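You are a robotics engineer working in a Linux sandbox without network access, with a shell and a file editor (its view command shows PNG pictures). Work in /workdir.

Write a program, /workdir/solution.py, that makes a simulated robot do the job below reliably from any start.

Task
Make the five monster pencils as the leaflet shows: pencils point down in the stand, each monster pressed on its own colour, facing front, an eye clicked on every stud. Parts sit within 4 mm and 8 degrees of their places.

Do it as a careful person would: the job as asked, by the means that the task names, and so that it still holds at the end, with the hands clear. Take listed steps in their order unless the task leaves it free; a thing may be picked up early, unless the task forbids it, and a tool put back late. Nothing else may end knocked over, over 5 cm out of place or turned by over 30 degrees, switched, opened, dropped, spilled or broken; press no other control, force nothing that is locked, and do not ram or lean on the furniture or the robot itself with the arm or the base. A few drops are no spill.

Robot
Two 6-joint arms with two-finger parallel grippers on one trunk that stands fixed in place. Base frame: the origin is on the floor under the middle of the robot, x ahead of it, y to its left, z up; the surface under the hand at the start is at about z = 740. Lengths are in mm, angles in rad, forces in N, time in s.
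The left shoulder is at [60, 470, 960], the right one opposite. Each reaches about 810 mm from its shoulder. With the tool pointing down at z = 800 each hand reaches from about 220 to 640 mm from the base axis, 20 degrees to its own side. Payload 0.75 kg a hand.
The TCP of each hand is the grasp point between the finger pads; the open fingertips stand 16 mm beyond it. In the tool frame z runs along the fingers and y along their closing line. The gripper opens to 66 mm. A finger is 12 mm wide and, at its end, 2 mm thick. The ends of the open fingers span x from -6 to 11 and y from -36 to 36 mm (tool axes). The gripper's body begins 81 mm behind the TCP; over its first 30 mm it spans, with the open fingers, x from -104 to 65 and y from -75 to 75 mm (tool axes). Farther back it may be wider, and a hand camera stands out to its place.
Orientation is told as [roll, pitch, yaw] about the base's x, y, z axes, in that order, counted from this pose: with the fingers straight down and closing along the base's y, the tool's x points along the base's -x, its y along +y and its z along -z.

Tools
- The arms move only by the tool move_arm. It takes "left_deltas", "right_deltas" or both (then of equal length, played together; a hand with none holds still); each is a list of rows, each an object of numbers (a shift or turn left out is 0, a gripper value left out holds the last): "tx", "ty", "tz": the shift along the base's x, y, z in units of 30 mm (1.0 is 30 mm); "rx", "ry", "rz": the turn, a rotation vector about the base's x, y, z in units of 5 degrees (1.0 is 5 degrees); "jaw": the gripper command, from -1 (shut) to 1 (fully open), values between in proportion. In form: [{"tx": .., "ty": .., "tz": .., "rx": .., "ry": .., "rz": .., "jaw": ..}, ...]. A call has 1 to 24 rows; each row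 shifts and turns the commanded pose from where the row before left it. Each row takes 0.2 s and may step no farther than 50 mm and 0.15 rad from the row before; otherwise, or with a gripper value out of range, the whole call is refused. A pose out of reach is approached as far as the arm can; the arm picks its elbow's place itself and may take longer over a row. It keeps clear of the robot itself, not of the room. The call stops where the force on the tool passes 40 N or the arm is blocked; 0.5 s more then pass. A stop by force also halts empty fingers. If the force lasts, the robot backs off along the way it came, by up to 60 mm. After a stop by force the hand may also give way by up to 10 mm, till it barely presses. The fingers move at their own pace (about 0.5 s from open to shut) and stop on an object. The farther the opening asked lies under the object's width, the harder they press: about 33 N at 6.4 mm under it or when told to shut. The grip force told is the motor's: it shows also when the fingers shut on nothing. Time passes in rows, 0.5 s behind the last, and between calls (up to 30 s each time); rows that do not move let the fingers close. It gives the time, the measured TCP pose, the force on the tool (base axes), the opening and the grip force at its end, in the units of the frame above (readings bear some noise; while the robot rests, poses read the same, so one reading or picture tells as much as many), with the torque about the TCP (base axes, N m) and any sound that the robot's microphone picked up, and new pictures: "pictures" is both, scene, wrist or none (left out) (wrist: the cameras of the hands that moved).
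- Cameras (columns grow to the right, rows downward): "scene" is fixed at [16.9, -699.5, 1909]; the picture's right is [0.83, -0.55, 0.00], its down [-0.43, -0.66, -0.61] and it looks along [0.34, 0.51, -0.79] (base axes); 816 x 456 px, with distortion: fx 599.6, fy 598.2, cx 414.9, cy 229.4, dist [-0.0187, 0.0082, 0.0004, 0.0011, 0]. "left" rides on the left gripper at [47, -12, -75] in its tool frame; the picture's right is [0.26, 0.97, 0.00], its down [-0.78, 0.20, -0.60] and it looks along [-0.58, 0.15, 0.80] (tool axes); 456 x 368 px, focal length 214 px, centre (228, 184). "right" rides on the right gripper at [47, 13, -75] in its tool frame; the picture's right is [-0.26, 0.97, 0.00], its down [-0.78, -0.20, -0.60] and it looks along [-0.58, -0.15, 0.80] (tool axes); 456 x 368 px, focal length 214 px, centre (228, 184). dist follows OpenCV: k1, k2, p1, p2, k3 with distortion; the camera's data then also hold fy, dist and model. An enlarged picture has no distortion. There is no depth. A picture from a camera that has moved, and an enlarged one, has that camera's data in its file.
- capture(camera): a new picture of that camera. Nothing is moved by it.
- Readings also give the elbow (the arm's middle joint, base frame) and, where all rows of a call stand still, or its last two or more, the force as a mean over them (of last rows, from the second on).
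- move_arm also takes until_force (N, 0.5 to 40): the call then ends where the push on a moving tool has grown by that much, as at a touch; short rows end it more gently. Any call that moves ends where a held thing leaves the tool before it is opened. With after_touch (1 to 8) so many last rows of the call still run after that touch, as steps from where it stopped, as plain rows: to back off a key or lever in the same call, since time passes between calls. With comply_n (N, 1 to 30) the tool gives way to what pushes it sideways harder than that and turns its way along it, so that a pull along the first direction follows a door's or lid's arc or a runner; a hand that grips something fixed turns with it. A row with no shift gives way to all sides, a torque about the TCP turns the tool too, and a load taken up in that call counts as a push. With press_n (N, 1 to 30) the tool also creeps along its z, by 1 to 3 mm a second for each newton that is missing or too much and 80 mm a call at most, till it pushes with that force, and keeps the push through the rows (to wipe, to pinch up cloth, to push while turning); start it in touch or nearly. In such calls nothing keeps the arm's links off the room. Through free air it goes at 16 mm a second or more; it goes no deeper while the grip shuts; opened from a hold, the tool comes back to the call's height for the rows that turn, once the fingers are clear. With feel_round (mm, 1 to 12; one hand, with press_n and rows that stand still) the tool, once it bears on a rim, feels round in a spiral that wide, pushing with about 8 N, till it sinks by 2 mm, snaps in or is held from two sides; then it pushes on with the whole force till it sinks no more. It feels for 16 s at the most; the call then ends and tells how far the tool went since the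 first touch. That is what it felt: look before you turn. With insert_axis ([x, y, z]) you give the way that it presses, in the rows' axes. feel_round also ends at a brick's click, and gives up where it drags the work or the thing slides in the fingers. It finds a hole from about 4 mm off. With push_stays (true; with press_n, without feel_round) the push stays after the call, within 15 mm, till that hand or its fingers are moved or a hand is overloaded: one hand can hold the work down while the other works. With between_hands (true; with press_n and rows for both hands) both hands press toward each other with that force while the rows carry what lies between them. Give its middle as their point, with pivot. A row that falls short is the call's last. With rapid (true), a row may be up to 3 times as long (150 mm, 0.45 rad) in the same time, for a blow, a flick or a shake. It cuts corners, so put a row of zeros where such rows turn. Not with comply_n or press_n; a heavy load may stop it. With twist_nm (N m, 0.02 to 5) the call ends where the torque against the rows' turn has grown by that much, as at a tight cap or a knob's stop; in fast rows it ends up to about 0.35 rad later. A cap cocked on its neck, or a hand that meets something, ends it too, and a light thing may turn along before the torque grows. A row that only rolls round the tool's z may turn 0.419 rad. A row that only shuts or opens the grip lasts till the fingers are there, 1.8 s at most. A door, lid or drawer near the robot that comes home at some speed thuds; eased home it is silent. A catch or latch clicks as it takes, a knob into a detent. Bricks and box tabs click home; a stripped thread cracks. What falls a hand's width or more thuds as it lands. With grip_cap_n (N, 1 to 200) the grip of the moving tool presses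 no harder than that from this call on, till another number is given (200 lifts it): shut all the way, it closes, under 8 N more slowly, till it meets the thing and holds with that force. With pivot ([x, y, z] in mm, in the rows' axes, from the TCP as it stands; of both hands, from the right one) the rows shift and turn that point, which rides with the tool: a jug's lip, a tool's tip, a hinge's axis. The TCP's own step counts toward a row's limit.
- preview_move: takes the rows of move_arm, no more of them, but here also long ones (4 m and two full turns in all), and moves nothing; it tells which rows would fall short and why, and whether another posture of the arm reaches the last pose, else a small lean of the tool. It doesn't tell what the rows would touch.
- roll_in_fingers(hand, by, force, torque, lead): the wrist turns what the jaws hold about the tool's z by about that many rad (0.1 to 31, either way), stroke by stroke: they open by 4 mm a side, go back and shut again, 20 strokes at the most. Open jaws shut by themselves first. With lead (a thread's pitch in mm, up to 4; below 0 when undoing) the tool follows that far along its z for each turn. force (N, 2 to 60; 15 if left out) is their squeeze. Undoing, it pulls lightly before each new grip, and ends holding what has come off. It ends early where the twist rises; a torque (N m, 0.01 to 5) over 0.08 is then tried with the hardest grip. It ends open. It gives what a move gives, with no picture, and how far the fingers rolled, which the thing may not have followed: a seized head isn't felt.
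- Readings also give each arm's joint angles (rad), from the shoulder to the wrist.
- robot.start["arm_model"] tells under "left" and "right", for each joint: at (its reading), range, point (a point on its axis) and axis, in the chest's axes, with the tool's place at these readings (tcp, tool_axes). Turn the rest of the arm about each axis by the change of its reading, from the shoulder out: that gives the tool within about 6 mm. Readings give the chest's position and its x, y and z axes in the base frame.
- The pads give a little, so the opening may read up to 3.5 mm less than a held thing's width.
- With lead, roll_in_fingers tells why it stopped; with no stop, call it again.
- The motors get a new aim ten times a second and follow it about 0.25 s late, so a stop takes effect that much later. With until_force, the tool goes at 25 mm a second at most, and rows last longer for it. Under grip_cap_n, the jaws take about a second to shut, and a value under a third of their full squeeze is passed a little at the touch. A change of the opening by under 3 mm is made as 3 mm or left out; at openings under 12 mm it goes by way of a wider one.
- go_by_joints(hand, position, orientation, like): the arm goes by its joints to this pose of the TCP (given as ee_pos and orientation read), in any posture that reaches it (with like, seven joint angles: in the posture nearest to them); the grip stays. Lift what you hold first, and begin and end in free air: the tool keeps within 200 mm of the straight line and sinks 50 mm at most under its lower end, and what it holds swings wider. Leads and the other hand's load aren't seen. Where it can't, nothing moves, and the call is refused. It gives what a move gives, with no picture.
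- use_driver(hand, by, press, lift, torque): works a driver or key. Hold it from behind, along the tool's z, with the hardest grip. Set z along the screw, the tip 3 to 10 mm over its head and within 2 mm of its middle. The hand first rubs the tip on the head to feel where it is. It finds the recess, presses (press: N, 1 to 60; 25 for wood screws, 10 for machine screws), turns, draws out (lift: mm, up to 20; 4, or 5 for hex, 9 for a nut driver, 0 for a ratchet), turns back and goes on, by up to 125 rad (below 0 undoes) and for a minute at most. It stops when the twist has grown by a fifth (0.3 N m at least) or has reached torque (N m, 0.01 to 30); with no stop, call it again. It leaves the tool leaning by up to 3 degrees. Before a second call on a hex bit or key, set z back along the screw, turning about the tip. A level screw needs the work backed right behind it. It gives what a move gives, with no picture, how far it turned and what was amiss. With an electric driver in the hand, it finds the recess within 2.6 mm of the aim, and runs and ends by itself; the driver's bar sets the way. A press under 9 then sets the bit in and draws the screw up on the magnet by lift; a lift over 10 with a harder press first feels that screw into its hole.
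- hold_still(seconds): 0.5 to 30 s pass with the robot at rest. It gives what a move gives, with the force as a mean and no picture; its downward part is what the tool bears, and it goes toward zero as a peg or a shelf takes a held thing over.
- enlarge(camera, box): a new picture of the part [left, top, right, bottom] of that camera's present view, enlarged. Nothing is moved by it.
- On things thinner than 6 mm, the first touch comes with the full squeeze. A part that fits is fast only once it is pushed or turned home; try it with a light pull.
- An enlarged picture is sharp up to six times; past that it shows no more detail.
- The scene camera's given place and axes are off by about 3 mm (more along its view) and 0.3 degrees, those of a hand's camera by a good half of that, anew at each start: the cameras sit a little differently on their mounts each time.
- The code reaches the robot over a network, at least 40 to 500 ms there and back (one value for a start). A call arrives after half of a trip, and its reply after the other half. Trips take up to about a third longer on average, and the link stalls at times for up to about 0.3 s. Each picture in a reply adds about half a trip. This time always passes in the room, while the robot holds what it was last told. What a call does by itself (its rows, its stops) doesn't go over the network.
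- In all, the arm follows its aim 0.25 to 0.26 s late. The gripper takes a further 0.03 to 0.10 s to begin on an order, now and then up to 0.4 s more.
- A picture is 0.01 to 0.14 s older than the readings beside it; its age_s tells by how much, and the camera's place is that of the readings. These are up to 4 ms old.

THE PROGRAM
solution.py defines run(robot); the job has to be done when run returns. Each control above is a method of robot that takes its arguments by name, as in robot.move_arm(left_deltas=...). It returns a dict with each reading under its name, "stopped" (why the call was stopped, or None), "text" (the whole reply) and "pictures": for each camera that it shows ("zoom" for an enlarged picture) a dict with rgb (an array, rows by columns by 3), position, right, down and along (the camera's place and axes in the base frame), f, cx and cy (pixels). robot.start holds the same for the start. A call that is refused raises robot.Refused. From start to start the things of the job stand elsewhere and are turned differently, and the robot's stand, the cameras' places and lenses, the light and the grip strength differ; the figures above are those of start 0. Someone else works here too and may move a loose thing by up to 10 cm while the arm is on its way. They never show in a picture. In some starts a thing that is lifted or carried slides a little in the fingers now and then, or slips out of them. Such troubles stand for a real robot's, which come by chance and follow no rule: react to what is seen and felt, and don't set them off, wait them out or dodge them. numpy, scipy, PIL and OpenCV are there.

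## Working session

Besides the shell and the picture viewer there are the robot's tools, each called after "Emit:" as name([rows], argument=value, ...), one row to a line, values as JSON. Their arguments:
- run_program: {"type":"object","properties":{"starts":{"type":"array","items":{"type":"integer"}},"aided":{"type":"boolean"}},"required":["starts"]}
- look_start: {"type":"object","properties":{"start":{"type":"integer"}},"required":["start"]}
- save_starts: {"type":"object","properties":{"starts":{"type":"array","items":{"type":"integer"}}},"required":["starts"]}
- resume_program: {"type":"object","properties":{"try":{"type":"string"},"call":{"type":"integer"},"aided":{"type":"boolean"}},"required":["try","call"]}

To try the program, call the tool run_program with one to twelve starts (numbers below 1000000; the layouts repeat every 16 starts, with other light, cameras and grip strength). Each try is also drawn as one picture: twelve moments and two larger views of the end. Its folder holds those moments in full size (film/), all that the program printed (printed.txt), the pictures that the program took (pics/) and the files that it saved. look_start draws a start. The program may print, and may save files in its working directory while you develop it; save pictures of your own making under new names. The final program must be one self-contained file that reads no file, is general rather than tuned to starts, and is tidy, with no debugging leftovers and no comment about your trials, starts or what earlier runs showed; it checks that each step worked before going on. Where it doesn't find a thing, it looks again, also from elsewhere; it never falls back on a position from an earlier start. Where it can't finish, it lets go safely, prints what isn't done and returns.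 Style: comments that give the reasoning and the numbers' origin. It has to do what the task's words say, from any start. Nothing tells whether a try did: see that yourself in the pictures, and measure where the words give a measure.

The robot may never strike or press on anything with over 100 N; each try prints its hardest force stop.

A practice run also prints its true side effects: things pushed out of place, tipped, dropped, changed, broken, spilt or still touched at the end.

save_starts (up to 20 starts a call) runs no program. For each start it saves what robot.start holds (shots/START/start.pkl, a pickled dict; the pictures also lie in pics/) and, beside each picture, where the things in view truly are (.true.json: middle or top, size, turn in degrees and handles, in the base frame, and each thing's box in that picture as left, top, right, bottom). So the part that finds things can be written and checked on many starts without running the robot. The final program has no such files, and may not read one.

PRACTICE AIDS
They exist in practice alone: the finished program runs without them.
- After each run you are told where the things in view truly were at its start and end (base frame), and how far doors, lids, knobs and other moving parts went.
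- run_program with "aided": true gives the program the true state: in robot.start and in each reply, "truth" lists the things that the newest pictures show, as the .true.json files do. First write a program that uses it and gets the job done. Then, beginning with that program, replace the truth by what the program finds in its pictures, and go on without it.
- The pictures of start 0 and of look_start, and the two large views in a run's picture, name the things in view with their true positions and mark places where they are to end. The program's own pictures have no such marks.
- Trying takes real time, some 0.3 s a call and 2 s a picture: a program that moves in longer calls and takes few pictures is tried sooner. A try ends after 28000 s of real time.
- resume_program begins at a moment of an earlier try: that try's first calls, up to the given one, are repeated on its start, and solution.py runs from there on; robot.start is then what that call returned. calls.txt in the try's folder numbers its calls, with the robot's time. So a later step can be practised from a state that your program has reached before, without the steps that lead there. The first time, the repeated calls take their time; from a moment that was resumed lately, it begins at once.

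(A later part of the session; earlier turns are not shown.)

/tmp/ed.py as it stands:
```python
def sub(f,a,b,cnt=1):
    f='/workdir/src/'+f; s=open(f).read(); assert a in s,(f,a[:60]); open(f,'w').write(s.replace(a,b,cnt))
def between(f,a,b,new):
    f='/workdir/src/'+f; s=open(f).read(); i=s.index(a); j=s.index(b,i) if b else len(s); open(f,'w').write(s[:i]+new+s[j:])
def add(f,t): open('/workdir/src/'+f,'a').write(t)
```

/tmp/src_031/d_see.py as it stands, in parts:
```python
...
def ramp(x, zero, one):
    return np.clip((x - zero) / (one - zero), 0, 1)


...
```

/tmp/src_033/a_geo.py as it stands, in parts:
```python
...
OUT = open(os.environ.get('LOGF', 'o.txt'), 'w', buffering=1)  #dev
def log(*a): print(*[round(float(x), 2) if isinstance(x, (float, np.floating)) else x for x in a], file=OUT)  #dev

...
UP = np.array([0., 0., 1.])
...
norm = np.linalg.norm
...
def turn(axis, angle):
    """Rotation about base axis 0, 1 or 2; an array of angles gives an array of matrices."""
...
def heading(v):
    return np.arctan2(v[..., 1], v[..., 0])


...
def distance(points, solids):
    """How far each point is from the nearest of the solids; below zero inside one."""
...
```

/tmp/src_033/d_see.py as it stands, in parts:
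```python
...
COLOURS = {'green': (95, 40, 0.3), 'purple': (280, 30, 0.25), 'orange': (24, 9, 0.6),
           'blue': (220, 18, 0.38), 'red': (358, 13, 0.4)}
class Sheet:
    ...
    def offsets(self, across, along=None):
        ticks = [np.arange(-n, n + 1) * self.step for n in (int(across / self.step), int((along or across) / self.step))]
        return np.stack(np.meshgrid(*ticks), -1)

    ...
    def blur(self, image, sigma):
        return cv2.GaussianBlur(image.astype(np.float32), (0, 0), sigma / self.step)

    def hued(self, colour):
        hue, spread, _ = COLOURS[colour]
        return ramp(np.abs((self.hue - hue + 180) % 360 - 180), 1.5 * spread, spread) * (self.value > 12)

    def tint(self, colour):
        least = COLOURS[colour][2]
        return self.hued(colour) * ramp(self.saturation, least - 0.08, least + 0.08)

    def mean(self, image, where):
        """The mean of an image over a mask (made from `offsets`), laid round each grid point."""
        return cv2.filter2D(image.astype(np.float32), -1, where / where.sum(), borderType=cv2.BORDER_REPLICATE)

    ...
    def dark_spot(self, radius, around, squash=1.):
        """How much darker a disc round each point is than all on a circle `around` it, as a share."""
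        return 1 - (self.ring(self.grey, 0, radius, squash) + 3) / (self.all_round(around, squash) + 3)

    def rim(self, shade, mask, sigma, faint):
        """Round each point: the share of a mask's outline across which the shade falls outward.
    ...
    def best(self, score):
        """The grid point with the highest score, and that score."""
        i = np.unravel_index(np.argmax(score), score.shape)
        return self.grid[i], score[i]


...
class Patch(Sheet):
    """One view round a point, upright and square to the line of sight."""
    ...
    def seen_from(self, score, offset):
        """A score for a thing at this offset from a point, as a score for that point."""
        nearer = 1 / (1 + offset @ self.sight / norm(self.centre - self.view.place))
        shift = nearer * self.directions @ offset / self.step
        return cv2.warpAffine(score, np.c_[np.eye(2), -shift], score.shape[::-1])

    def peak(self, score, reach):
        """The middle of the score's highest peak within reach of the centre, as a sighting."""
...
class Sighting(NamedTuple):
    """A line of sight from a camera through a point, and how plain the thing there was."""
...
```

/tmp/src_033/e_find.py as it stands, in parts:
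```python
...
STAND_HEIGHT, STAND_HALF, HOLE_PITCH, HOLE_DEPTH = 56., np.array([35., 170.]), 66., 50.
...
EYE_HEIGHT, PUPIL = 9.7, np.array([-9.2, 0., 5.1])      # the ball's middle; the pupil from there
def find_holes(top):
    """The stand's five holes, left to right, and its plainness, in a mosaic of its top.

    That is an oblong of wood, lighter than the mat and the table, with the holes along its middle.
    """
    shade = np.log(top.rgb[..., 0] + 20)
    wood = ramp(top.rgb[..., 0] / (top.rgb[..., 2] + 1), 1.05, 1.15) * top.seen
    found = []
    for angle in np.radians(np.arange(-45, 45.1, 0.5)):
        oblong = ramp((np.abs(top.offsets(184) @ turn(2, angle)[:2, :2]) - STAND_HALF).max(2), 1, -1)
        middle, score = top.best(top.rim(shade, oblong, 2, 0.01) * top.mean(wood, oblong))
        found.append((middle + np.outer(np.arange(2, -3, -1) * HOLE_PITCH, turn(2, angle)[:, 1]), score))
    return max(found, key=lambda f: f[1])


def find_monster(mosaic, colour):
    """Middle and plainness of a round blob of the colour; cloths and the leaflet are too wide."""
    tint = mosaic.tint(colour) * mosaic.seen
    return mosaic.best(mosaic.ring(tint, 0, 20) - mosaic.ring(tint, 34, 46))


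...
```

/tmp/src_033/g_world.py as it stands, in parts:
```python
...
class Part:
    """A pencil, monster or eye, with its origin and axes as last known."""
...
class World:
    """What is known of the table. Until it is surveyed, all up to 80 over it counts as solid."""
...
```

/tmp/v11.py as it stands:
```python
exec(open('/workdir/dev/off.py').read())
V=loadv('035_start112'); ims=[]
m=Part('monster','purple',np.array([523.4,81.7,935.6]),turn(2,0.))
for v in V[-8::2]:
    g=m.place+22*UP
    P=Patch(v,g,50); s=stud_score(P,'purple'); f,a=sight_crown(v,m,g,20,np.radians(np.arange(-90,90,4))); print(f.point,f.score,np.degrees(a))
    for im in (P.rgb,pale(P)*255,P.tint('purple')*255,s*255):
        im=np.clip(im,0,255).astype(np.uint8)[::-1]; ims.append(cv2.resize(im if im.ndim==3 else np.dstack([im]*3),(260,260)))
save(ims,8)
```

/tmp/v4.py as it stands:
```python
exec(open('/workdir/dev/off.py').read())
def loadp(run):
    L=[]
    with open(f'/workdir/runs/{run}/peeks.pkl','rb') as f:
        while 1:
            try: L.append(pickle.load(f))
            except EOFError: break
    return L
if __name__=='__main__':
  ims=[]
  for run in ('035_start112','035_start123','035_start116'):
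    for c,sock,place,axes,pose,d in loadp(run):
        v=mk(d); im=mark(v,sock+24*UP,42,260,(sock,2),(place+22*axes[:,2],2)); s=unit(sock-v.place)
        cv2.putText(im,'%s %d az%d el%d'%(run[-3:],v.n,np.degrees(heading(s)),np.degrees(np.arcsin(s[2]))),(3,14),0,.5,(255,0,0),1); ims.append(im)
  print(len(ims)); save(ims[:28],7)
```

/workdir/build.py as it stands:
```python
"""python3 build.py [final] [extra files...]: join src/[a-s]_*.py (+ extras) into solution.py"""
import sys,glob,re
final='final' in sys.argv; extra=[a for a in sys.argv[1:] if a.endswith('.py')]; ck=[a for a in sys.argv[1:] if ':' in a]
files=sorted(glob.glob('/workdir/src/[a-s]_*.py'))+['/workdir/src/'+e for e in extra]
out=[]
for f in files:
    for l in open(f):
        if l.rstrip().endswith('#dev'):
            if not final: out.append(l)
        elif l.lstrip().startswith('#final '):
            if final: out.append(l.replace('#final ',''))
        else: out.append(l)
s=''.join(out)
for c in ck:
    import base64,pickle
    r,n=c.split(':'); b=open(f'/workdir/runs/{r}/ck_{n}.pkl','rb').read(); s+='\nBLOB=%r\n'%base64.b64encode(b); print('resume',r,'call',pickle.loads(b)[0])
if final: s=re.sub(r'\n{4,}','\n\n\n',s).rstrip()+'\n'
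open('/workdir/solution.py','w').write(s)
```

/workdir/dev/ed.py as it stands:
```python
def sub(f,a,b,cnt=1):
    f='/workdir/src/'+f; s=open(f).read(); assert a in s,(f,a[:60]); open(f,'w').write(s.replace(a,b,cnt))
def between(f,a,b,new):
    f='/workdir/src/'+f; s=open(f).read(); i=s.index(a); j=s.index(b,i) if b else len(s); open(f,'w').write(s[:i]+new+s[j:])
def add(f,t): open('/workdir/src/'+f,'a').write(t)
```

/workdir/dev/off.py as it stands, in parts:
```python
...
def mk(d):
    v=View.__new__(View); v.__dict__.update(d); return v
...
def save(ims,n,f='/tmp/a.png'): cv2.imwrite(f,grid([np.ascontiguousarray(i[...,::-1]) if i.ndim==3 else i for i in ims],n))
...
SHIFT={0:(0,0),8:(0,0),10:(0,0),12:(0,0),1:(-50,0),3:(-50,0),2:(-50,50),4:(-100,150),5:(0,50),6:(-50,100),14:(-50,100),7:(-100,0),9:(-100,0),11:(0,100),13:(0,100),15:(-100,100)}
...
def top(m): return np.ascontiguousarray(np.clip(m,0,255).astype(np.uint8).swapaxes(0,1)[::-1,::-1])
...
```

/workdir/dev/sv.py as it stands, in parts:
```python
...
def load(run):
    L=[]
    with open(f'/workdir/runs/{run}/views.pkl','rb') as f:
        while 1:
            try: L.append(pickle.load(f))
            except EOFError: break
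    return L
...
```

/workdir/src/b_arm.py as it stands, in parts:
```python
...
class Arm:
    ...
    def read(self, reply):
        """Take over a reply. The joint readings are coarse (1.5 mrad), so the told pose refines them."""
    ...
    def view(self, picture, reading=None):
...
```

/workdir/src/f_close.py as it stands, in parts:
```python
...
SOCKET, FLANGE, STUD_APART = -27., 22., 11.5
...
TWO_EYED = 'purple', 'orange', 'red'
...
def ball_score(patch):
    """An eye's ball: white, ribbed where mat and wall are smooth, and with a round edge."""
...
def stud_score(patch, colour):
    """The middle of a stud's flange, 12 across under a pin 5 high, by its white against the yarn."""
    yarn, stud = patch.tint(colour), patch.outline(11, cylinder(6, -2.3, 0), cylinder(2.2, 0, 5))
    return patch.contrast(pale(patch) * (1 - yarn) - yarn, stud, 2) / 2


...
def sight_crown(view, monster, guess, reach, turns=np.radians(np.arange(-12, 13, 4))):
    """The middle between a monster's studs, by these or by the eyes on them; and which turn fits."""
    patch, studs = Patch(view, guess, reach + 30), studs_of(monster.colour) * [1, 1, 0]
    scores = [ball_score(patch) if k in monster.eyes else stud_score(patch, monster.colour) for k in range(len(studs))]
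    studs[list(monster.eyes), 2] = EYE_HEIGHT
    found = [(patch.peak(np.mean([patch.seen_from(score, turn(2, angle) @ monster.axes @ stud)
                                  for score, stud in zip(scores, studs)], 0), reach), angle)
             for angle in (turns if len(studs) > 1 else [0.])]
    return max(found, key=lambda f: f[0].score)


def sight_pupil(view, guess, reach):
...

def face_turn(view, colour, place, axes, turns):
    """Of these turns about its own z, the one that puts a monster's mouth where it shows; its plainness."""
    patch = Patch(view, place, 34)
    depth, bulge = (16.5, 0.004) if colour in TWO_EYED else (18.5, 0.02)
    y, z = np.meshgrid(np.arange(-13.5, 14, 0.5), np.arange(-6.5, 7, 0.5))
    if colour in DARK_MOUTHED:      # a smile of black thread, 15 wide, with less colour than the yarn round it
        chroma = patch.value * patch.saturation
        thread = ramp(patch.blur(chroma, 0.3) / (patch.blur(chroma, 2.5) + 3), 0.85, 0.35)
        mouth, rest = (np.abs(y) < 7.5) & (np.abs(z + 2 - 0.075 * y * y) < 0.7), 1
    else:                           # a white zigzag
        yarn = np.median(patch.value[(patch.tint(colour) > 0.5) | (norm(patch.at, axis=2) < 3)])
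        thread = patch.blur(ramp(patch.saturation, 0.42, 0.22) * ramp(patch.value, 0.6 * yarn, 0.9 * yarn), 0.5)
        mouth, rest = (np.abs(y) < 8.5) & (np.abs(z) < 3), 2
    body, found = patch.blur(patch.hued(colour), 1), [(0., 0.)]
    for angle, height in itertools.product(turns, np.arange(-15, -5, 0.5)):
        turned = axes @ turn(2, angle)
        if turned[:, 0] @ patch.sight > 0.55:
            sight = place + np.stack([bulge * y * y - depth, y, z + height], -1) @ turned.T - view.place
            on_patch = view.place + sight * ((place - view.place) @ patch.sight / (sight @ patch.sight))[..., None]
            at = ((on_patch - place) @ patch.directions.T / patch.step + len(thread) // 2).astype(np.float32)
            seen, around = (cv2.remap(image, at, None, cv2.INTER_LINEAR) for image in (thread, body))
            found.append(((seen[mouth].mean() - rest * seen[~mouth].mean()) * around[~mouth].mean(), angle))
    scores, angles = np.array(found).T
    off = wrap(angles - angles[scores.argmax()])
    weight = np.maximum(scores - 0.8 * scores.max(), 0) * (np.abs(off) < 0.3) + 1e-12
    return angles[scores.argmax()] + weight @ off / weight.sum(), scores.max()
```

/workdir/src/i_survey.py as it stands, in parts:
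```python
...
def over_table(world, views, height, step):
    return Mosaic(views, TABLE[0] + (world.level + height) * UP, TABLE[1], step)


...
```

View /tmp/a.png

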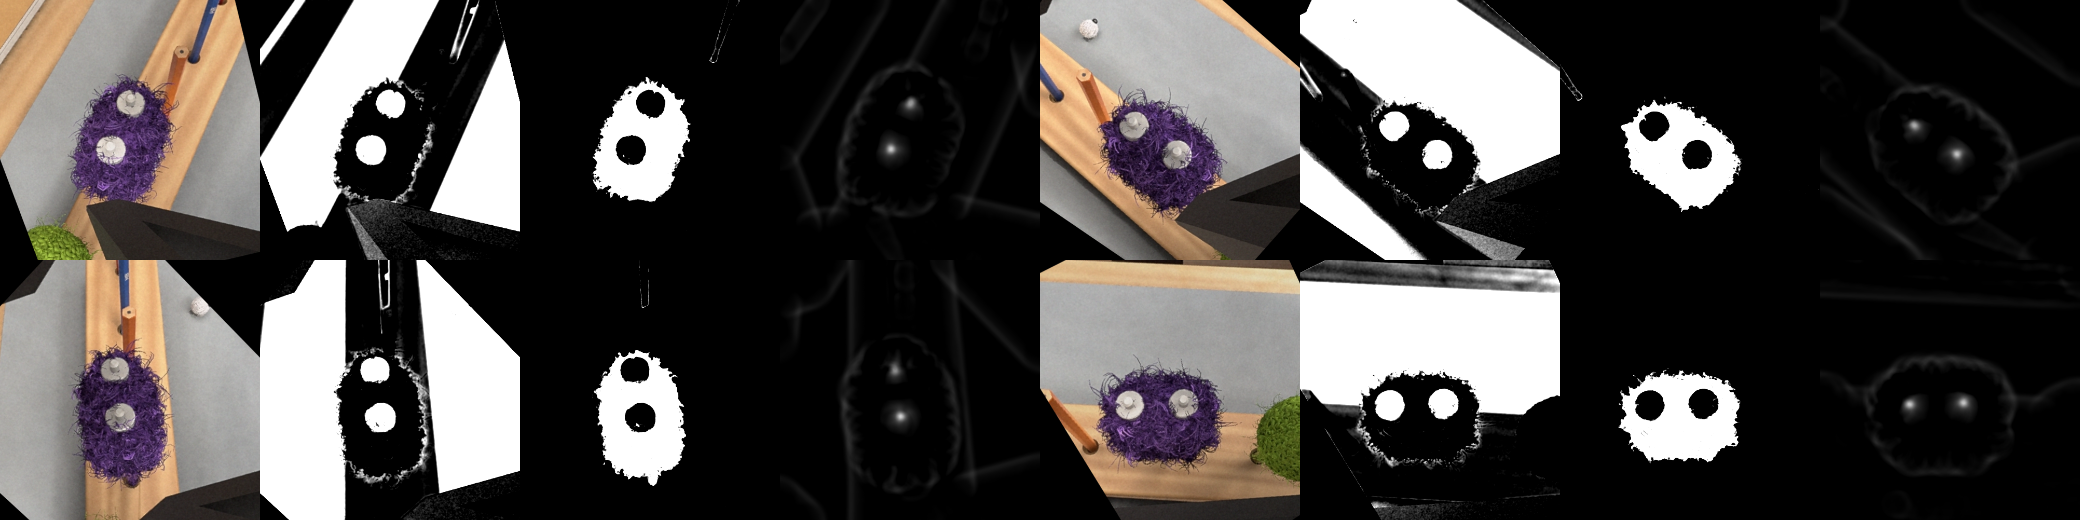

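```bash
cd /workdir && cat > /tmp/e1.py <<'E'
exec(open('/workdir/dev/ed.py').read())
sub('f_close','''def face_turn(view''','''def sight_foot(view, monster):
    """The middle of a held monster's flat underside, seen level: its outline is alike on both sides."""
    patch = Patch(view, monster.place + (SOCKET + 12) * UP, 32)
    yarn = patch.blur(patch.tint(monster.colour), 0.7) > 0.5
    middle = len(yarn) // 2

    def extent(lines):
        return np.logical_and.accumulate(lines, 1).sum(1) * patch.step

    under = np.median(extent(yarn.T[middle - 40:middle + 41, middle::-1]))
    band = yarn[np.abs(patch.at[:, 0, 1] + under - 7) < 4.5]      # the fingers end 15 over the underside
    right, left = extent(band[:, middle:]), extent(band[:, middle::-1])
    # Seen at a slant, the nearer end of an oval (half axes 19 and 13, or 19 and 17) looks larger.
    wide = monster.axes[:, 1]
    nearer = (190 if monster.colour in TWO_EYED else 70) * (wide @ patch.sight) * (wide @ patch.directions[0])
    across = np.median(right - left) / 2 + nearer / norm(patch.centre - view.place)
    log('   foot', under, across, np.std(right - left) / 2, np.median(right + left))  #dev
    whole = (right + left > 22) & (right + left < 50) & (np.abs(right - left - 2 * across) < 3.5)
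    return Sighting(view.place, patch.centre + np.array([across, -under]) @ patch.directions, whole.mean() * (3 < under < 21))


def face_turn(view''')
sub('f_close','''    scores = [ball_score(patch) if k in monster.eyes else stud_score(patch, monster.colour) for k in range(len(studs))]
    studs[list(monster.eyes), 2] = EYE_HEIGHT
    found = [(patch.peak(np.mean([patch.seen_from(score, turn(2, angle) @ monster.axes @ stud)
                                  for score, stud in zip(scores, studs)], 0), reach), angle)
             for angle in (turns if len(studs) > 1 else [0.])]
''','''    scores = [ball_score(patch) if k in monster.eyes else stud_score(patch, monster.colour) for k in range(len(studs))]
    roots = np.sqrt(np.maximum(scores, 0))      # so that two faint studs count more than one plain one
    studs[list(monster.eyes), 2] = EYE_HEIGHT
    # The guess may be 8 too near or too far, which is 6 per cent of the distance.
    found = [(patch.peak(np.mean([patch.seen_from(root, turn(2, angle) @ monster.axes @ stud * scale)
                                  for root, stud in zip(roots, studs)], 0) ** 2, reach), angle)
             for angle, scale in (itertools.product(turns, (0.94, 1, 1.06)) if len(studs) > 1 else [(0., 1)])]
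''')
E
python3 /tmp/e1.py; python3 build.py; python3 /tmp/v11.py; cat > /tmp/v12.py <<'E'
import sys; sys.argv=['x']
src=open('/tmp/v4.py').read().split("if __name__")[0]; exec(src)
ims=[]; import io
for run in ('035_start112','035_start116','035_start119','035_start123'):
    for c,sock,place,axes,pose,d in loadp(run):
        v=mk(d); m=Part('monster',c,place,axes); OUT=io.StringIO(); s=sight_foot(v,m); t=OUT.getvalue().split()[1:]; OUT=sys.stdout
        P=Patch(v,place-15*UP,32); y=P.blur(P.tint(c),0.7)>0.5
        im=P.rgb.astype(np.uint8); im[y^cv2.erode(y.astype(np.uint8),np.ones((3,3))).astype(bool)]=255
        u=(s.point-P.centre)@P.directions.T/P.step+160; cv2.circle(im,(int(u[0]),int(u[1])),4,(255,0,0),-1); im=cv2.resize(im[::-1][80:280],(210,131))
        cv2.putText(im,'%s %s %.1f'%(t[2],t[3],s.score),(3,126),0,.45,(255,0,0),1); ims.append(im)
print(len(ims)); save(ims,8)
E
python3 /tmp/v12.py
```

```text
[536.4  85.8 958.2] 0.46658742 58.00000000000001
[522.6  99.2 954. ] 0.46832323 29.999999999999996
[528.   81.2 957.7] 0.51454484 2.0
[528.6  76.9 955.9] 0.5780765 6.000000000000001Traceback (most recent call last):
  File "/tmp/e1.py", line 2, in <module>
    sub('f_close','''def face_turn(view''','''def sight_foot(view, monster):
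    ~~~^^^^^^^^^^^^^^^^^^^^^^^^^^^^^^^^^^^^^^^^^^^^^^^^^^^^^^^^^^^^^^^^^^^^^
        """The middle of a held monster's flat underside, seen level: its outline is alike on both sides."""
        ^^^^^^^^^^^^^^^^^^^^^^^^^^^^^^^^^^^^^^^^^^^^^^^^^^^^^^^^^^^^^^^^^^^^^^^^^^^^^^^^^^^^^^^^^^^^^^^^^^^^
    ...<18 lines>...
    
    
    def face_turn(view''')
    ^^^^^^^^^^^^^^^^^^^^^^
  File "<string>", line 2, in sub
FileNotFoundError: [Errno 2] No such file or directory: '/workdir/src/f_close'
Traceback (most recent call last):
  File "/tmp/v12.py", line 6, in <module>
    v=mk(d); m=Part('monster',c,place,axes); OUT=io.StringIO(); s=sight_foot(v,m); t=OUT.getvalue().split()[1:]; OUT=sys.stdout
                                                                  ^^^^^^^^^^
NameError: name 'sight_foot' is not defined. Did you mean: 'sight_top'?
```

View /tmp/a.png

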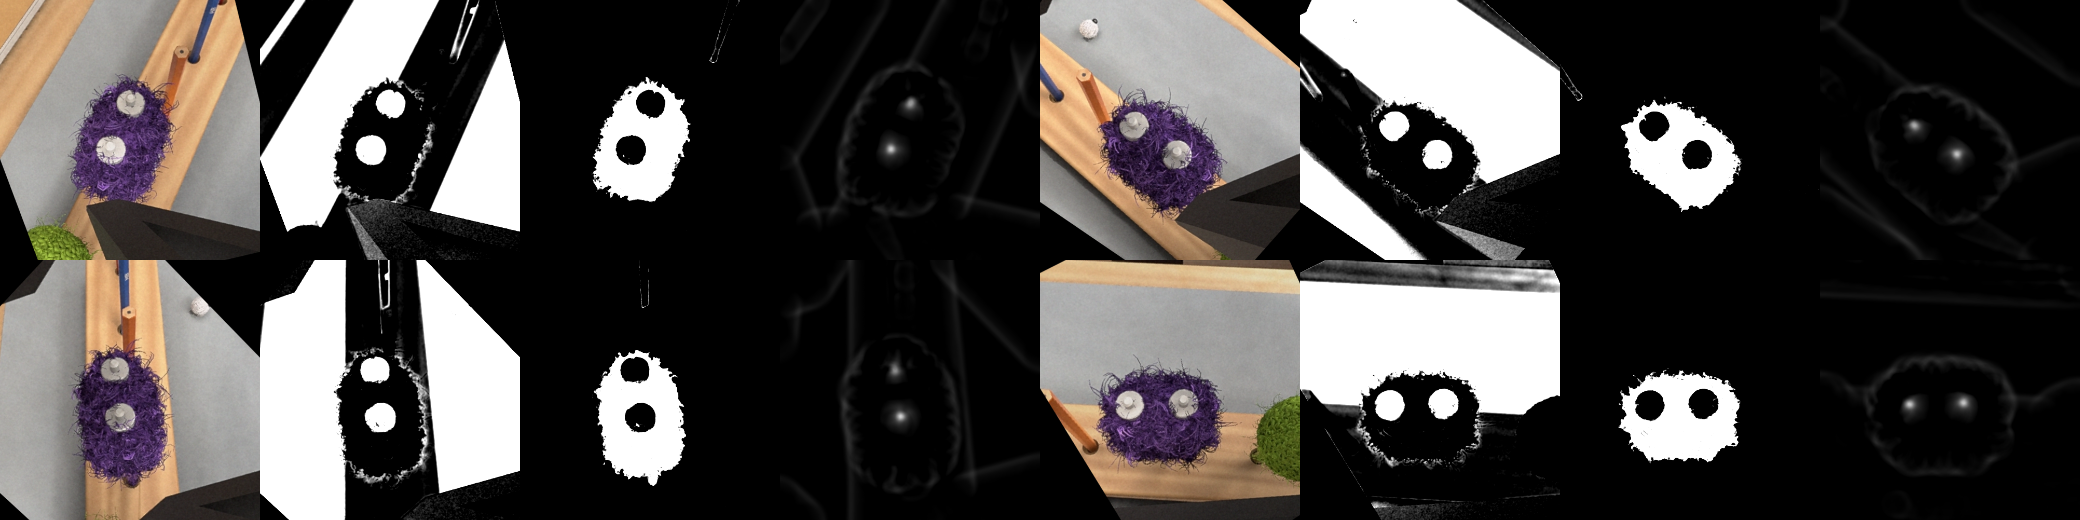

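```bash
cd /workdir && cat dev/ed.py; sed -i "s/'f_close'/'f_close.py'/g" /tmp/e1.py; python3 /tmp/e1.py; python3 build.py; python3 /tmp/v11.py; python3 /tmp/v12.py
```

```text
def sub(f,a,b,cnt=1):
    f='/workdir/src/'+f; s=open(f).read(); assert a in s,(f,a[:60]); open(f,'w').write(s.replace(a,b,cnt))
def between(f,a,b,new):
    f='/workdir/src/'+f; s=open(f).read(); i=s.index(a); j=s.index(b,i) if b else len(s); open(f,'w').write(s[:i]+new+s[j:])
def add(f,t): open('/workdir/src/'+f,'a').write(t)
[527.1  81.6 958.1] 0.6134327 2.0
[529.7  79.6 956.4] 0.6362004 6.000000000000001
[528.1  82.  957.4] 0.56333 2.0
[528.6  76.9 955.9] 0.74294966 6.000000000000001
39
```

View /tmp/a.png

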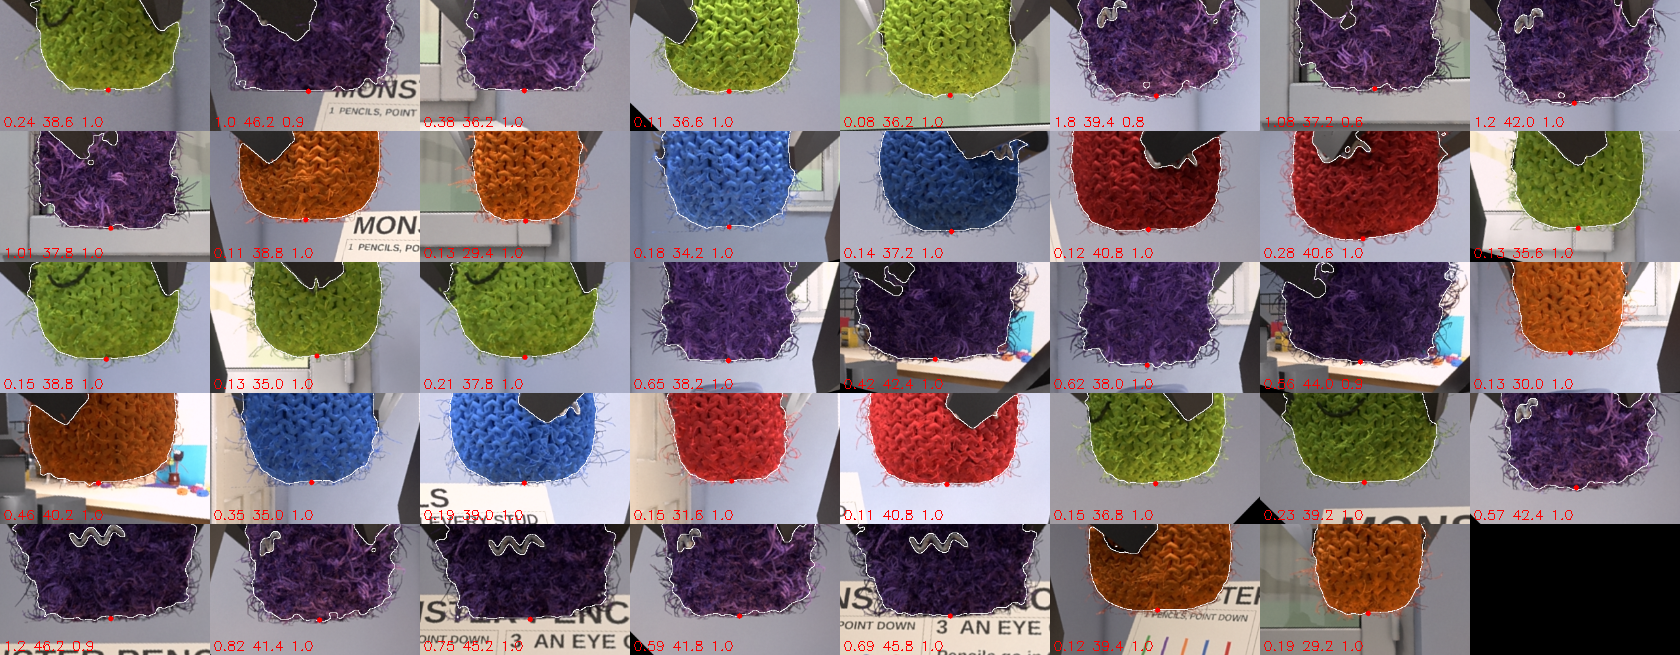

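```bash
cd /workdir && cat > /tmp/v13.py <<'E'
import sys; sys.argv=['x']
src=open('/tmp/v4.py').read().split("if __name__")[0]; exec(src)
ims=[]; R=[]
for run in ('035_start112','035_start116','035_start119','035_start123'):
    for c,sock,place,axes,pose,d in loadp(run):
        if c!='purple': continue
        v=mk(d); P=Patch(v,place-15*UP,32); t=P.tint(c); out=[]
        im=np.clip(P.rgb*1.8,0,255).astype(np.uint8)
        for name,y in (('a',P.blur(t,0.7)>0.5),('b',P.blur(t,0.7)>0.85),('c',P.blur(t,1.2)>0.85),('d',cv2.morphologyEx((P.blur(t,0.2)>0.5).astype(np.uint8),cv2.MORPH_OPEN,cv2.getStructuringElement(cv2.MORPH_ELLIPSE,(41,41)))>0)):
            ext=lambda l: np.logical_and.accumulate(l,1).sum(1)*0.2
            under=np.median(ext(y.T[120:201,160::-1])); band=y[np.abs(P.at[:,0,1]+under-7)<4.5]; r,l=ext(band[:,160:]),ext(band[:,160::-1])
            out+=['%s %5.1f %4.1f %4.1f |'%(name,np.median(r-l)/2,np.std(r-l)/2,np.median(r+l))]
            if name=='c': im[y^cv2.erode(y.astype(np.uint8),np.ones((3,3))).astype(bool)]=255
        print(run[-3:],'az %4d'%np.degrees(heading(axes.T@P.sight)),*out); ims.append(im[::-1][80:280])
save(ims,5)
E
python3 /tmp/v13.py
```

```text
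112 az   27 a  -1.3  1.0 46.2 | b  -1.8  0.7 44.4 | c  -1.6  0.6 43.6 | d  -2.2  0.4 43.8 |
112 az   78 a   0.1  0.4 36.2 | b   0.0  0.3 34.4 | c   0.2  0.3 33.8 | d   0.0  0.3 35.6 |
116 az   50 a   1.0  1.8 39.4 | b   1.1  3.6 41.4 | c   1.2  0.6 41.0 | d   0.7  2.9 41.4 |
116 az  110 a   2.8  1.1 37.2 | b   2.6  0.7 37.4 | c   2.1  0.6 37.2 | d   2.2  0.5 37.0 |
116 az   50 a   0.4  1.2 42.0 | b   0.2  1.6 41.2 | c   0.2  0.2 40.6 | d   0.0  1.4 41.6 |
116 az  110 a   1.6  1.0 37.8 | b   1.4  2.0 37.2 | c   1.3  0.8 37.4 | d   1.9  1.3 37.4 |
119 az  -92 a  -1.9  0.7 38.2 | b  -1.9  0.5 36.4 | c  -2.0  0.4 35.6 | d  -1.7  0.3 36.6 |
119 az -144 a  -2.3  0.4 42.4 | b  -2.2  0.4 40.8 | c  -2.3  0.3 40.0 | d  -2.1  0.2 42.2 |
119 az  -91 a  -2.2  0.6 38.0 | b  -2.2  0.5 36.2 | c  -2.2  0.4 35.6 | d  -2.2  0.4 36.0 |
119 az -142 a  -0.6  0.6 44.0 | b  -0.7  0.3 42.4 | c  -0.6  0.3 41.4 | d  -0.6  0.2 42.2 |
123 az   59 a   0.9  0.6 42.4 | b   0.9  2.5 40.0 | c   1.0  1.9 39.4 | d   1.1  3.4 40.4 |
123 az    9 a   2.1  1.2 46.2 | b   2.0  0.7 44.4 | c   2.0  0.7 43.4 | d   1.9  0.7 45.0 |
123 az   59 a   2.0  0.8 41.4 | b   1.8  4.6 38.4 | c   2.0  3.6 39.0 | d  -6.0  4.3 24.8 |
123 az    9 a   1.8  0.7 45.2 | b   1.4  0.6 43.0 | c   1.5  0.5 42.0 | d   1.2  1.1 42.0 |
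123 az   59 a   1.9  0.6 41.8 | b   1.5  3.1 39.6 | c   1.6  2.3 38.8 | d   1.5  3.0 39.8 |
123 az    9 a   1.9  0.7 45.8 | b   1.6  0.9 43.8 | c   1.6  0.6 42.8 | d   0.9  0.7 42.2 |
```

View /tmp/a.png

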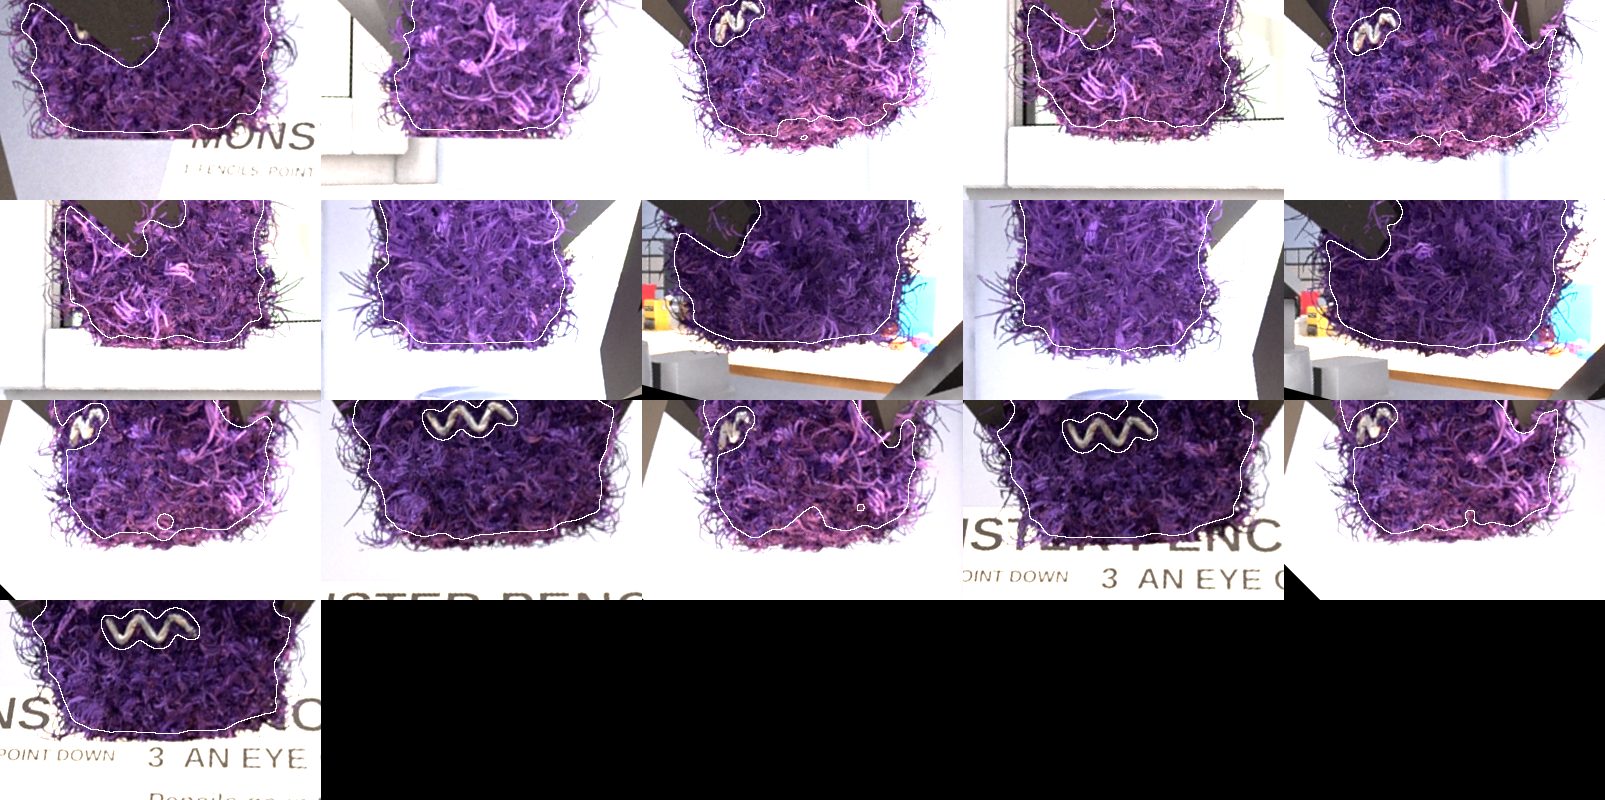

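```bash
cd /workdir && cat > /tmp/e2.py <<'E'
exec(open('/workdir/dev/ed.py').read())
between('e_find.py','''    shade = np.log(top.rgb[..., 0] + 20)''','''def find_monster''','''    shade = np.log(top.rgb[..., 0] + 20)
    wood = ramp(top.rgb[..., 0] / (top.rgb[..., 2] + 1), 1.05, 1.15) * top.seen
    spots = ramp(top.dark_spot(5, 14), 0, 0.3)
    found, pitches = [], np.arange(2, -3, -1) * HOLE_PITCH
    for angle in np.radians(np.arange(-45, 45.1, 0.5)):
        at = top.offsets(184) @ turn(2, angle)[:2, :2]
        oblong = ramp((np.abs(at) - STAND_HALF).max(2), 1, -1)
        holes = np.hypot(at[..., :1], at[..., 1:] - pitches).min(2) < 4
        middle, score = top.best(top.rim(shade, oblong, 2, 0.01) * top.mean(wood, oblong) * (0.2 + 0.8 * top.mean(spots, holes)))
        found.append((middle + np.outer(pitches, turn(2, angle)[:, 1]), score))
    return max(found, key=lambda f: f[1])


''')
sub('e_find.py','''with the holes along its middle.''','''with dark holes along its middle.''')
sub('d_see.py','''    def hued(self, colour):
        hue, spread, _ = COLOURS[colour]
        return ramp(np.abs((self.hue - hue + 180) % 360 - 180), 1.5 * spread, spread) * (self.value > 12)

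    def tint(self, colour):
        least = COLOURS[colour][2]
        return self.hued(colour) * ramp''','''    def hued(self, colour, wider=1.):
        hue, spread, _ = COLOURS[colour]
        return ramp(np.abs((self.hue - hue + 180) % 360 - 180), 1.5 * wider * spread, wider * spread) * (self.value > 12)

    def tint(self, colour, wider=1.):
        least = COLOURS[colour][2]
        return self.hued(colour, wider) * ramp''')
sub('f_close.py','''patch.blur(patch.tint(monster.colour), 0.7) > 0.5''','''patch.blur(patch.tint(monster.colour, 1.5), 1) > 0.7      # without its hair; the stand tinges it from below''')
E
python3 /tmp/e2.py; python3 build.py; cat > /tmp/v14.py <<'E'
exec(open('/workdir/dev/off.py').read())
import glob
from multiprocessing import Pool
def one(f):
    n=int(f.split('start')[1].split('/')[0]); d=np.r_[SHIFT[n%16],0]
    W=[mk(x) for x in pickle.load(open(f,'rb'))]; w=World(); m=over_table(w,W,STAND_HEIGHT,2)
    h,s=find_holes(m); b=m.best
    m.best=lambda sc: b(sc*(norm(m.grid-h[2],axis=2)>25)); s2=find_holes(m)[1]
    return '%s %s %.1f  %.2f next %.2f'%(f[14:],(h[2]-d-[525,20,0])[:2],np.degrees(heading(h[0]-h[4]))-90,s,s2)
cv2.setNumThreads(1)
F=sorted(glob.glob('/workdir/runs/03[0-5]_*/over*.pkl'))
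with Pool(4) as p: print('\n'.join(p.map(one,F)))
E
time python3 /tmp/v14.py; python3 /tmp/v12.py
```

```text
030_start48/over.pkl [-5.  3.] 0.0  0.55 next 0.29
030_start48/over212.pkl [-5.  3.] 0.0  0.53 next 0.30
030_start48/over244.pkl [-5.  3.] 0.0  0.58 next 0.31
030_start52/over.pkl [3. 3.] 0.0  0.62 next 0.31
030_start52/over232.pkl [3. 3.] 0.0  0.55 next 0.31
030_start52/over264.pkl [1. 3.] 1.0  0.61 next 0.36
030_start55/over.pkl [-1.  3.] 0.5  0.68 next 0.33
030_start55/over141.pkl [-1.  3.] 0.0  0.57 next 0.28
030_start55/over232.pkl [-1.  3.] 0.0  0.68 next 0.30
030_start59/over.pkl [ 7. -1.] 0.0  0.42 next 0.17
030_start59/over312.pkl [ 7. -1.] 0.0  0.25 next 0.13
030_start59/over344.pkl [ 7. -1.] -1.5  0.19 next 0.11
031_start64/over.pkl [-7.  1.] 0.0  0.38 next 0.18
031_start64/over293.pkl [-7.  1.] 0.0  0.49 next 0.24
031_start64/over624.pkl [-5.  1.] 0.0  0.48 next 0.24
031_start64/over663.pkl [-5.  1.] 0.0  0.47 next 0.25
031_start64/over704.pkl [-5.  1.] 0.0  0.49 next 0.24
031_start68/over.pkl [1. 3.] 0.0  0.73 next 0.33
031_start68/over1128.pkl [ -9. -15.] 3.5  0.44 next 0.20
031_start68/over1370.pkl [ -9. -17.] 3.5  0.42 next 0.19
031_start68/over1460.pkl [ -9. -17.] 3.5  0.42 next 0.18
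031_start68/over1726.pkl [ -7. -13.] 5.0  0.34 next 0.14
031_start68/over1922.pkl [ -7. -13.] 5.0  0.33 next 0.14
031_start68/over2015.pkl [ -7. -13.] 5.0  0.48 next 0.21
031_start68/over2058.pkl [ -7. -13.] 4.5  0.46 next 0.20
031_start68/over683.pkl [-1.  3.] 0.0  0.48 next 0.24
031_start68/over819.pkl [ -3. -17.] 3.5  0.45 next 0.24
031_start68/over857.pkl [ -3. -17.] 4.0  0.51 next 0.22
031_start71/over.pkl [-1.  3.] 0.0  0.72 next 0.34
031_start71/over908.pkl [-1.  3.] 0.0  0.51 next 0.20
031_start75/over.pkl [ 7. -1.] 0.0  0.47 next 0.21
031_start75/over459.pkl [ 7. -1.] 0.0  0.49 next 0.27
031_start75/over501.pkl [ 7. -1.] 0.0  0.40 next 0.21
031_start75/over545.pkl [ 7. -1.] 0.0  0.45 next 0.24
032_start80/over.pkl [-7.  3.] 0.0  0.59 next 0.28
032_start80/over_end.pkl [-7.  3.] 0.0  0.61 next 0.28
032_start85/over.pkl [-9.  1.] 0.0  0.50 next 0.26
032_start85/over_end.pkl [-7.  1.] 0.0  0.55 next 0.28
032_start91/over.pkl [ 7. -3.] 0.0  0.56 next 0.27
032_start91/over_end.pkl [ 5. -3.] 0.0  0.53 next 0.26
033_start100/over.pkl [3. 3.] 0.0  0.72 next 0.32
033_start103/over.pkl [-1.  3.] 0.0  0.74 next 0.36
033_start103/over1268.pkl [-1.  3.] 0.0  0.54 next 0.23
033_start103/over1375.pkl [-1.  3.] 0.0  0.41 next 0.18
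033_start103/over1772.pkl [-1.  3.] 0.0  0.49 next 0.20
033_start103/over1893.pkl [-1.  3.] 0.0  0.47 next 0.19
033_start103/over1941.pkl [-1.  3.] 0.0  0.41 next 0.19
033_start103/over1982.pkl [-1.  3.] 0.0  0.49 next 0.20
033_start107/over.pkl [ 5. -1.] 0.0  0.66 next 0.30
033_start96/over.pkl [-7.  1.] 0.0  0.40 next 0.19
033_start96/over441.pkl [25.  9.] 7.0  0.33 next 0.14
033_start96/over485.pkl [25.  9.] 7.0  0.32 next 0.15
035_start112/over.pkl [-7.  3.] 0.0  0.54 next 0.25
035_start112/over746.pkl [-7.  1.] 0.0  0.45 next 0.21
035_start116/over.pkl [3. 3.] 0.0  0.66 next 0.33
035_start116/over1638.pkl [1. 3.] 0.0  0.37 next 0.14
035_start119/over.pkl [-1.  3.] 0.0  0.68 next 0.32
035_start123/over.pkl [ 7. -3.] 0.0  0.49 next 0.25
035_start123/over1194.pkl [ 5. -3.] 0.0  0.29 next 0.14
39
real	4m49.356s
user	9m32.435s
sys	0m1.542s
```

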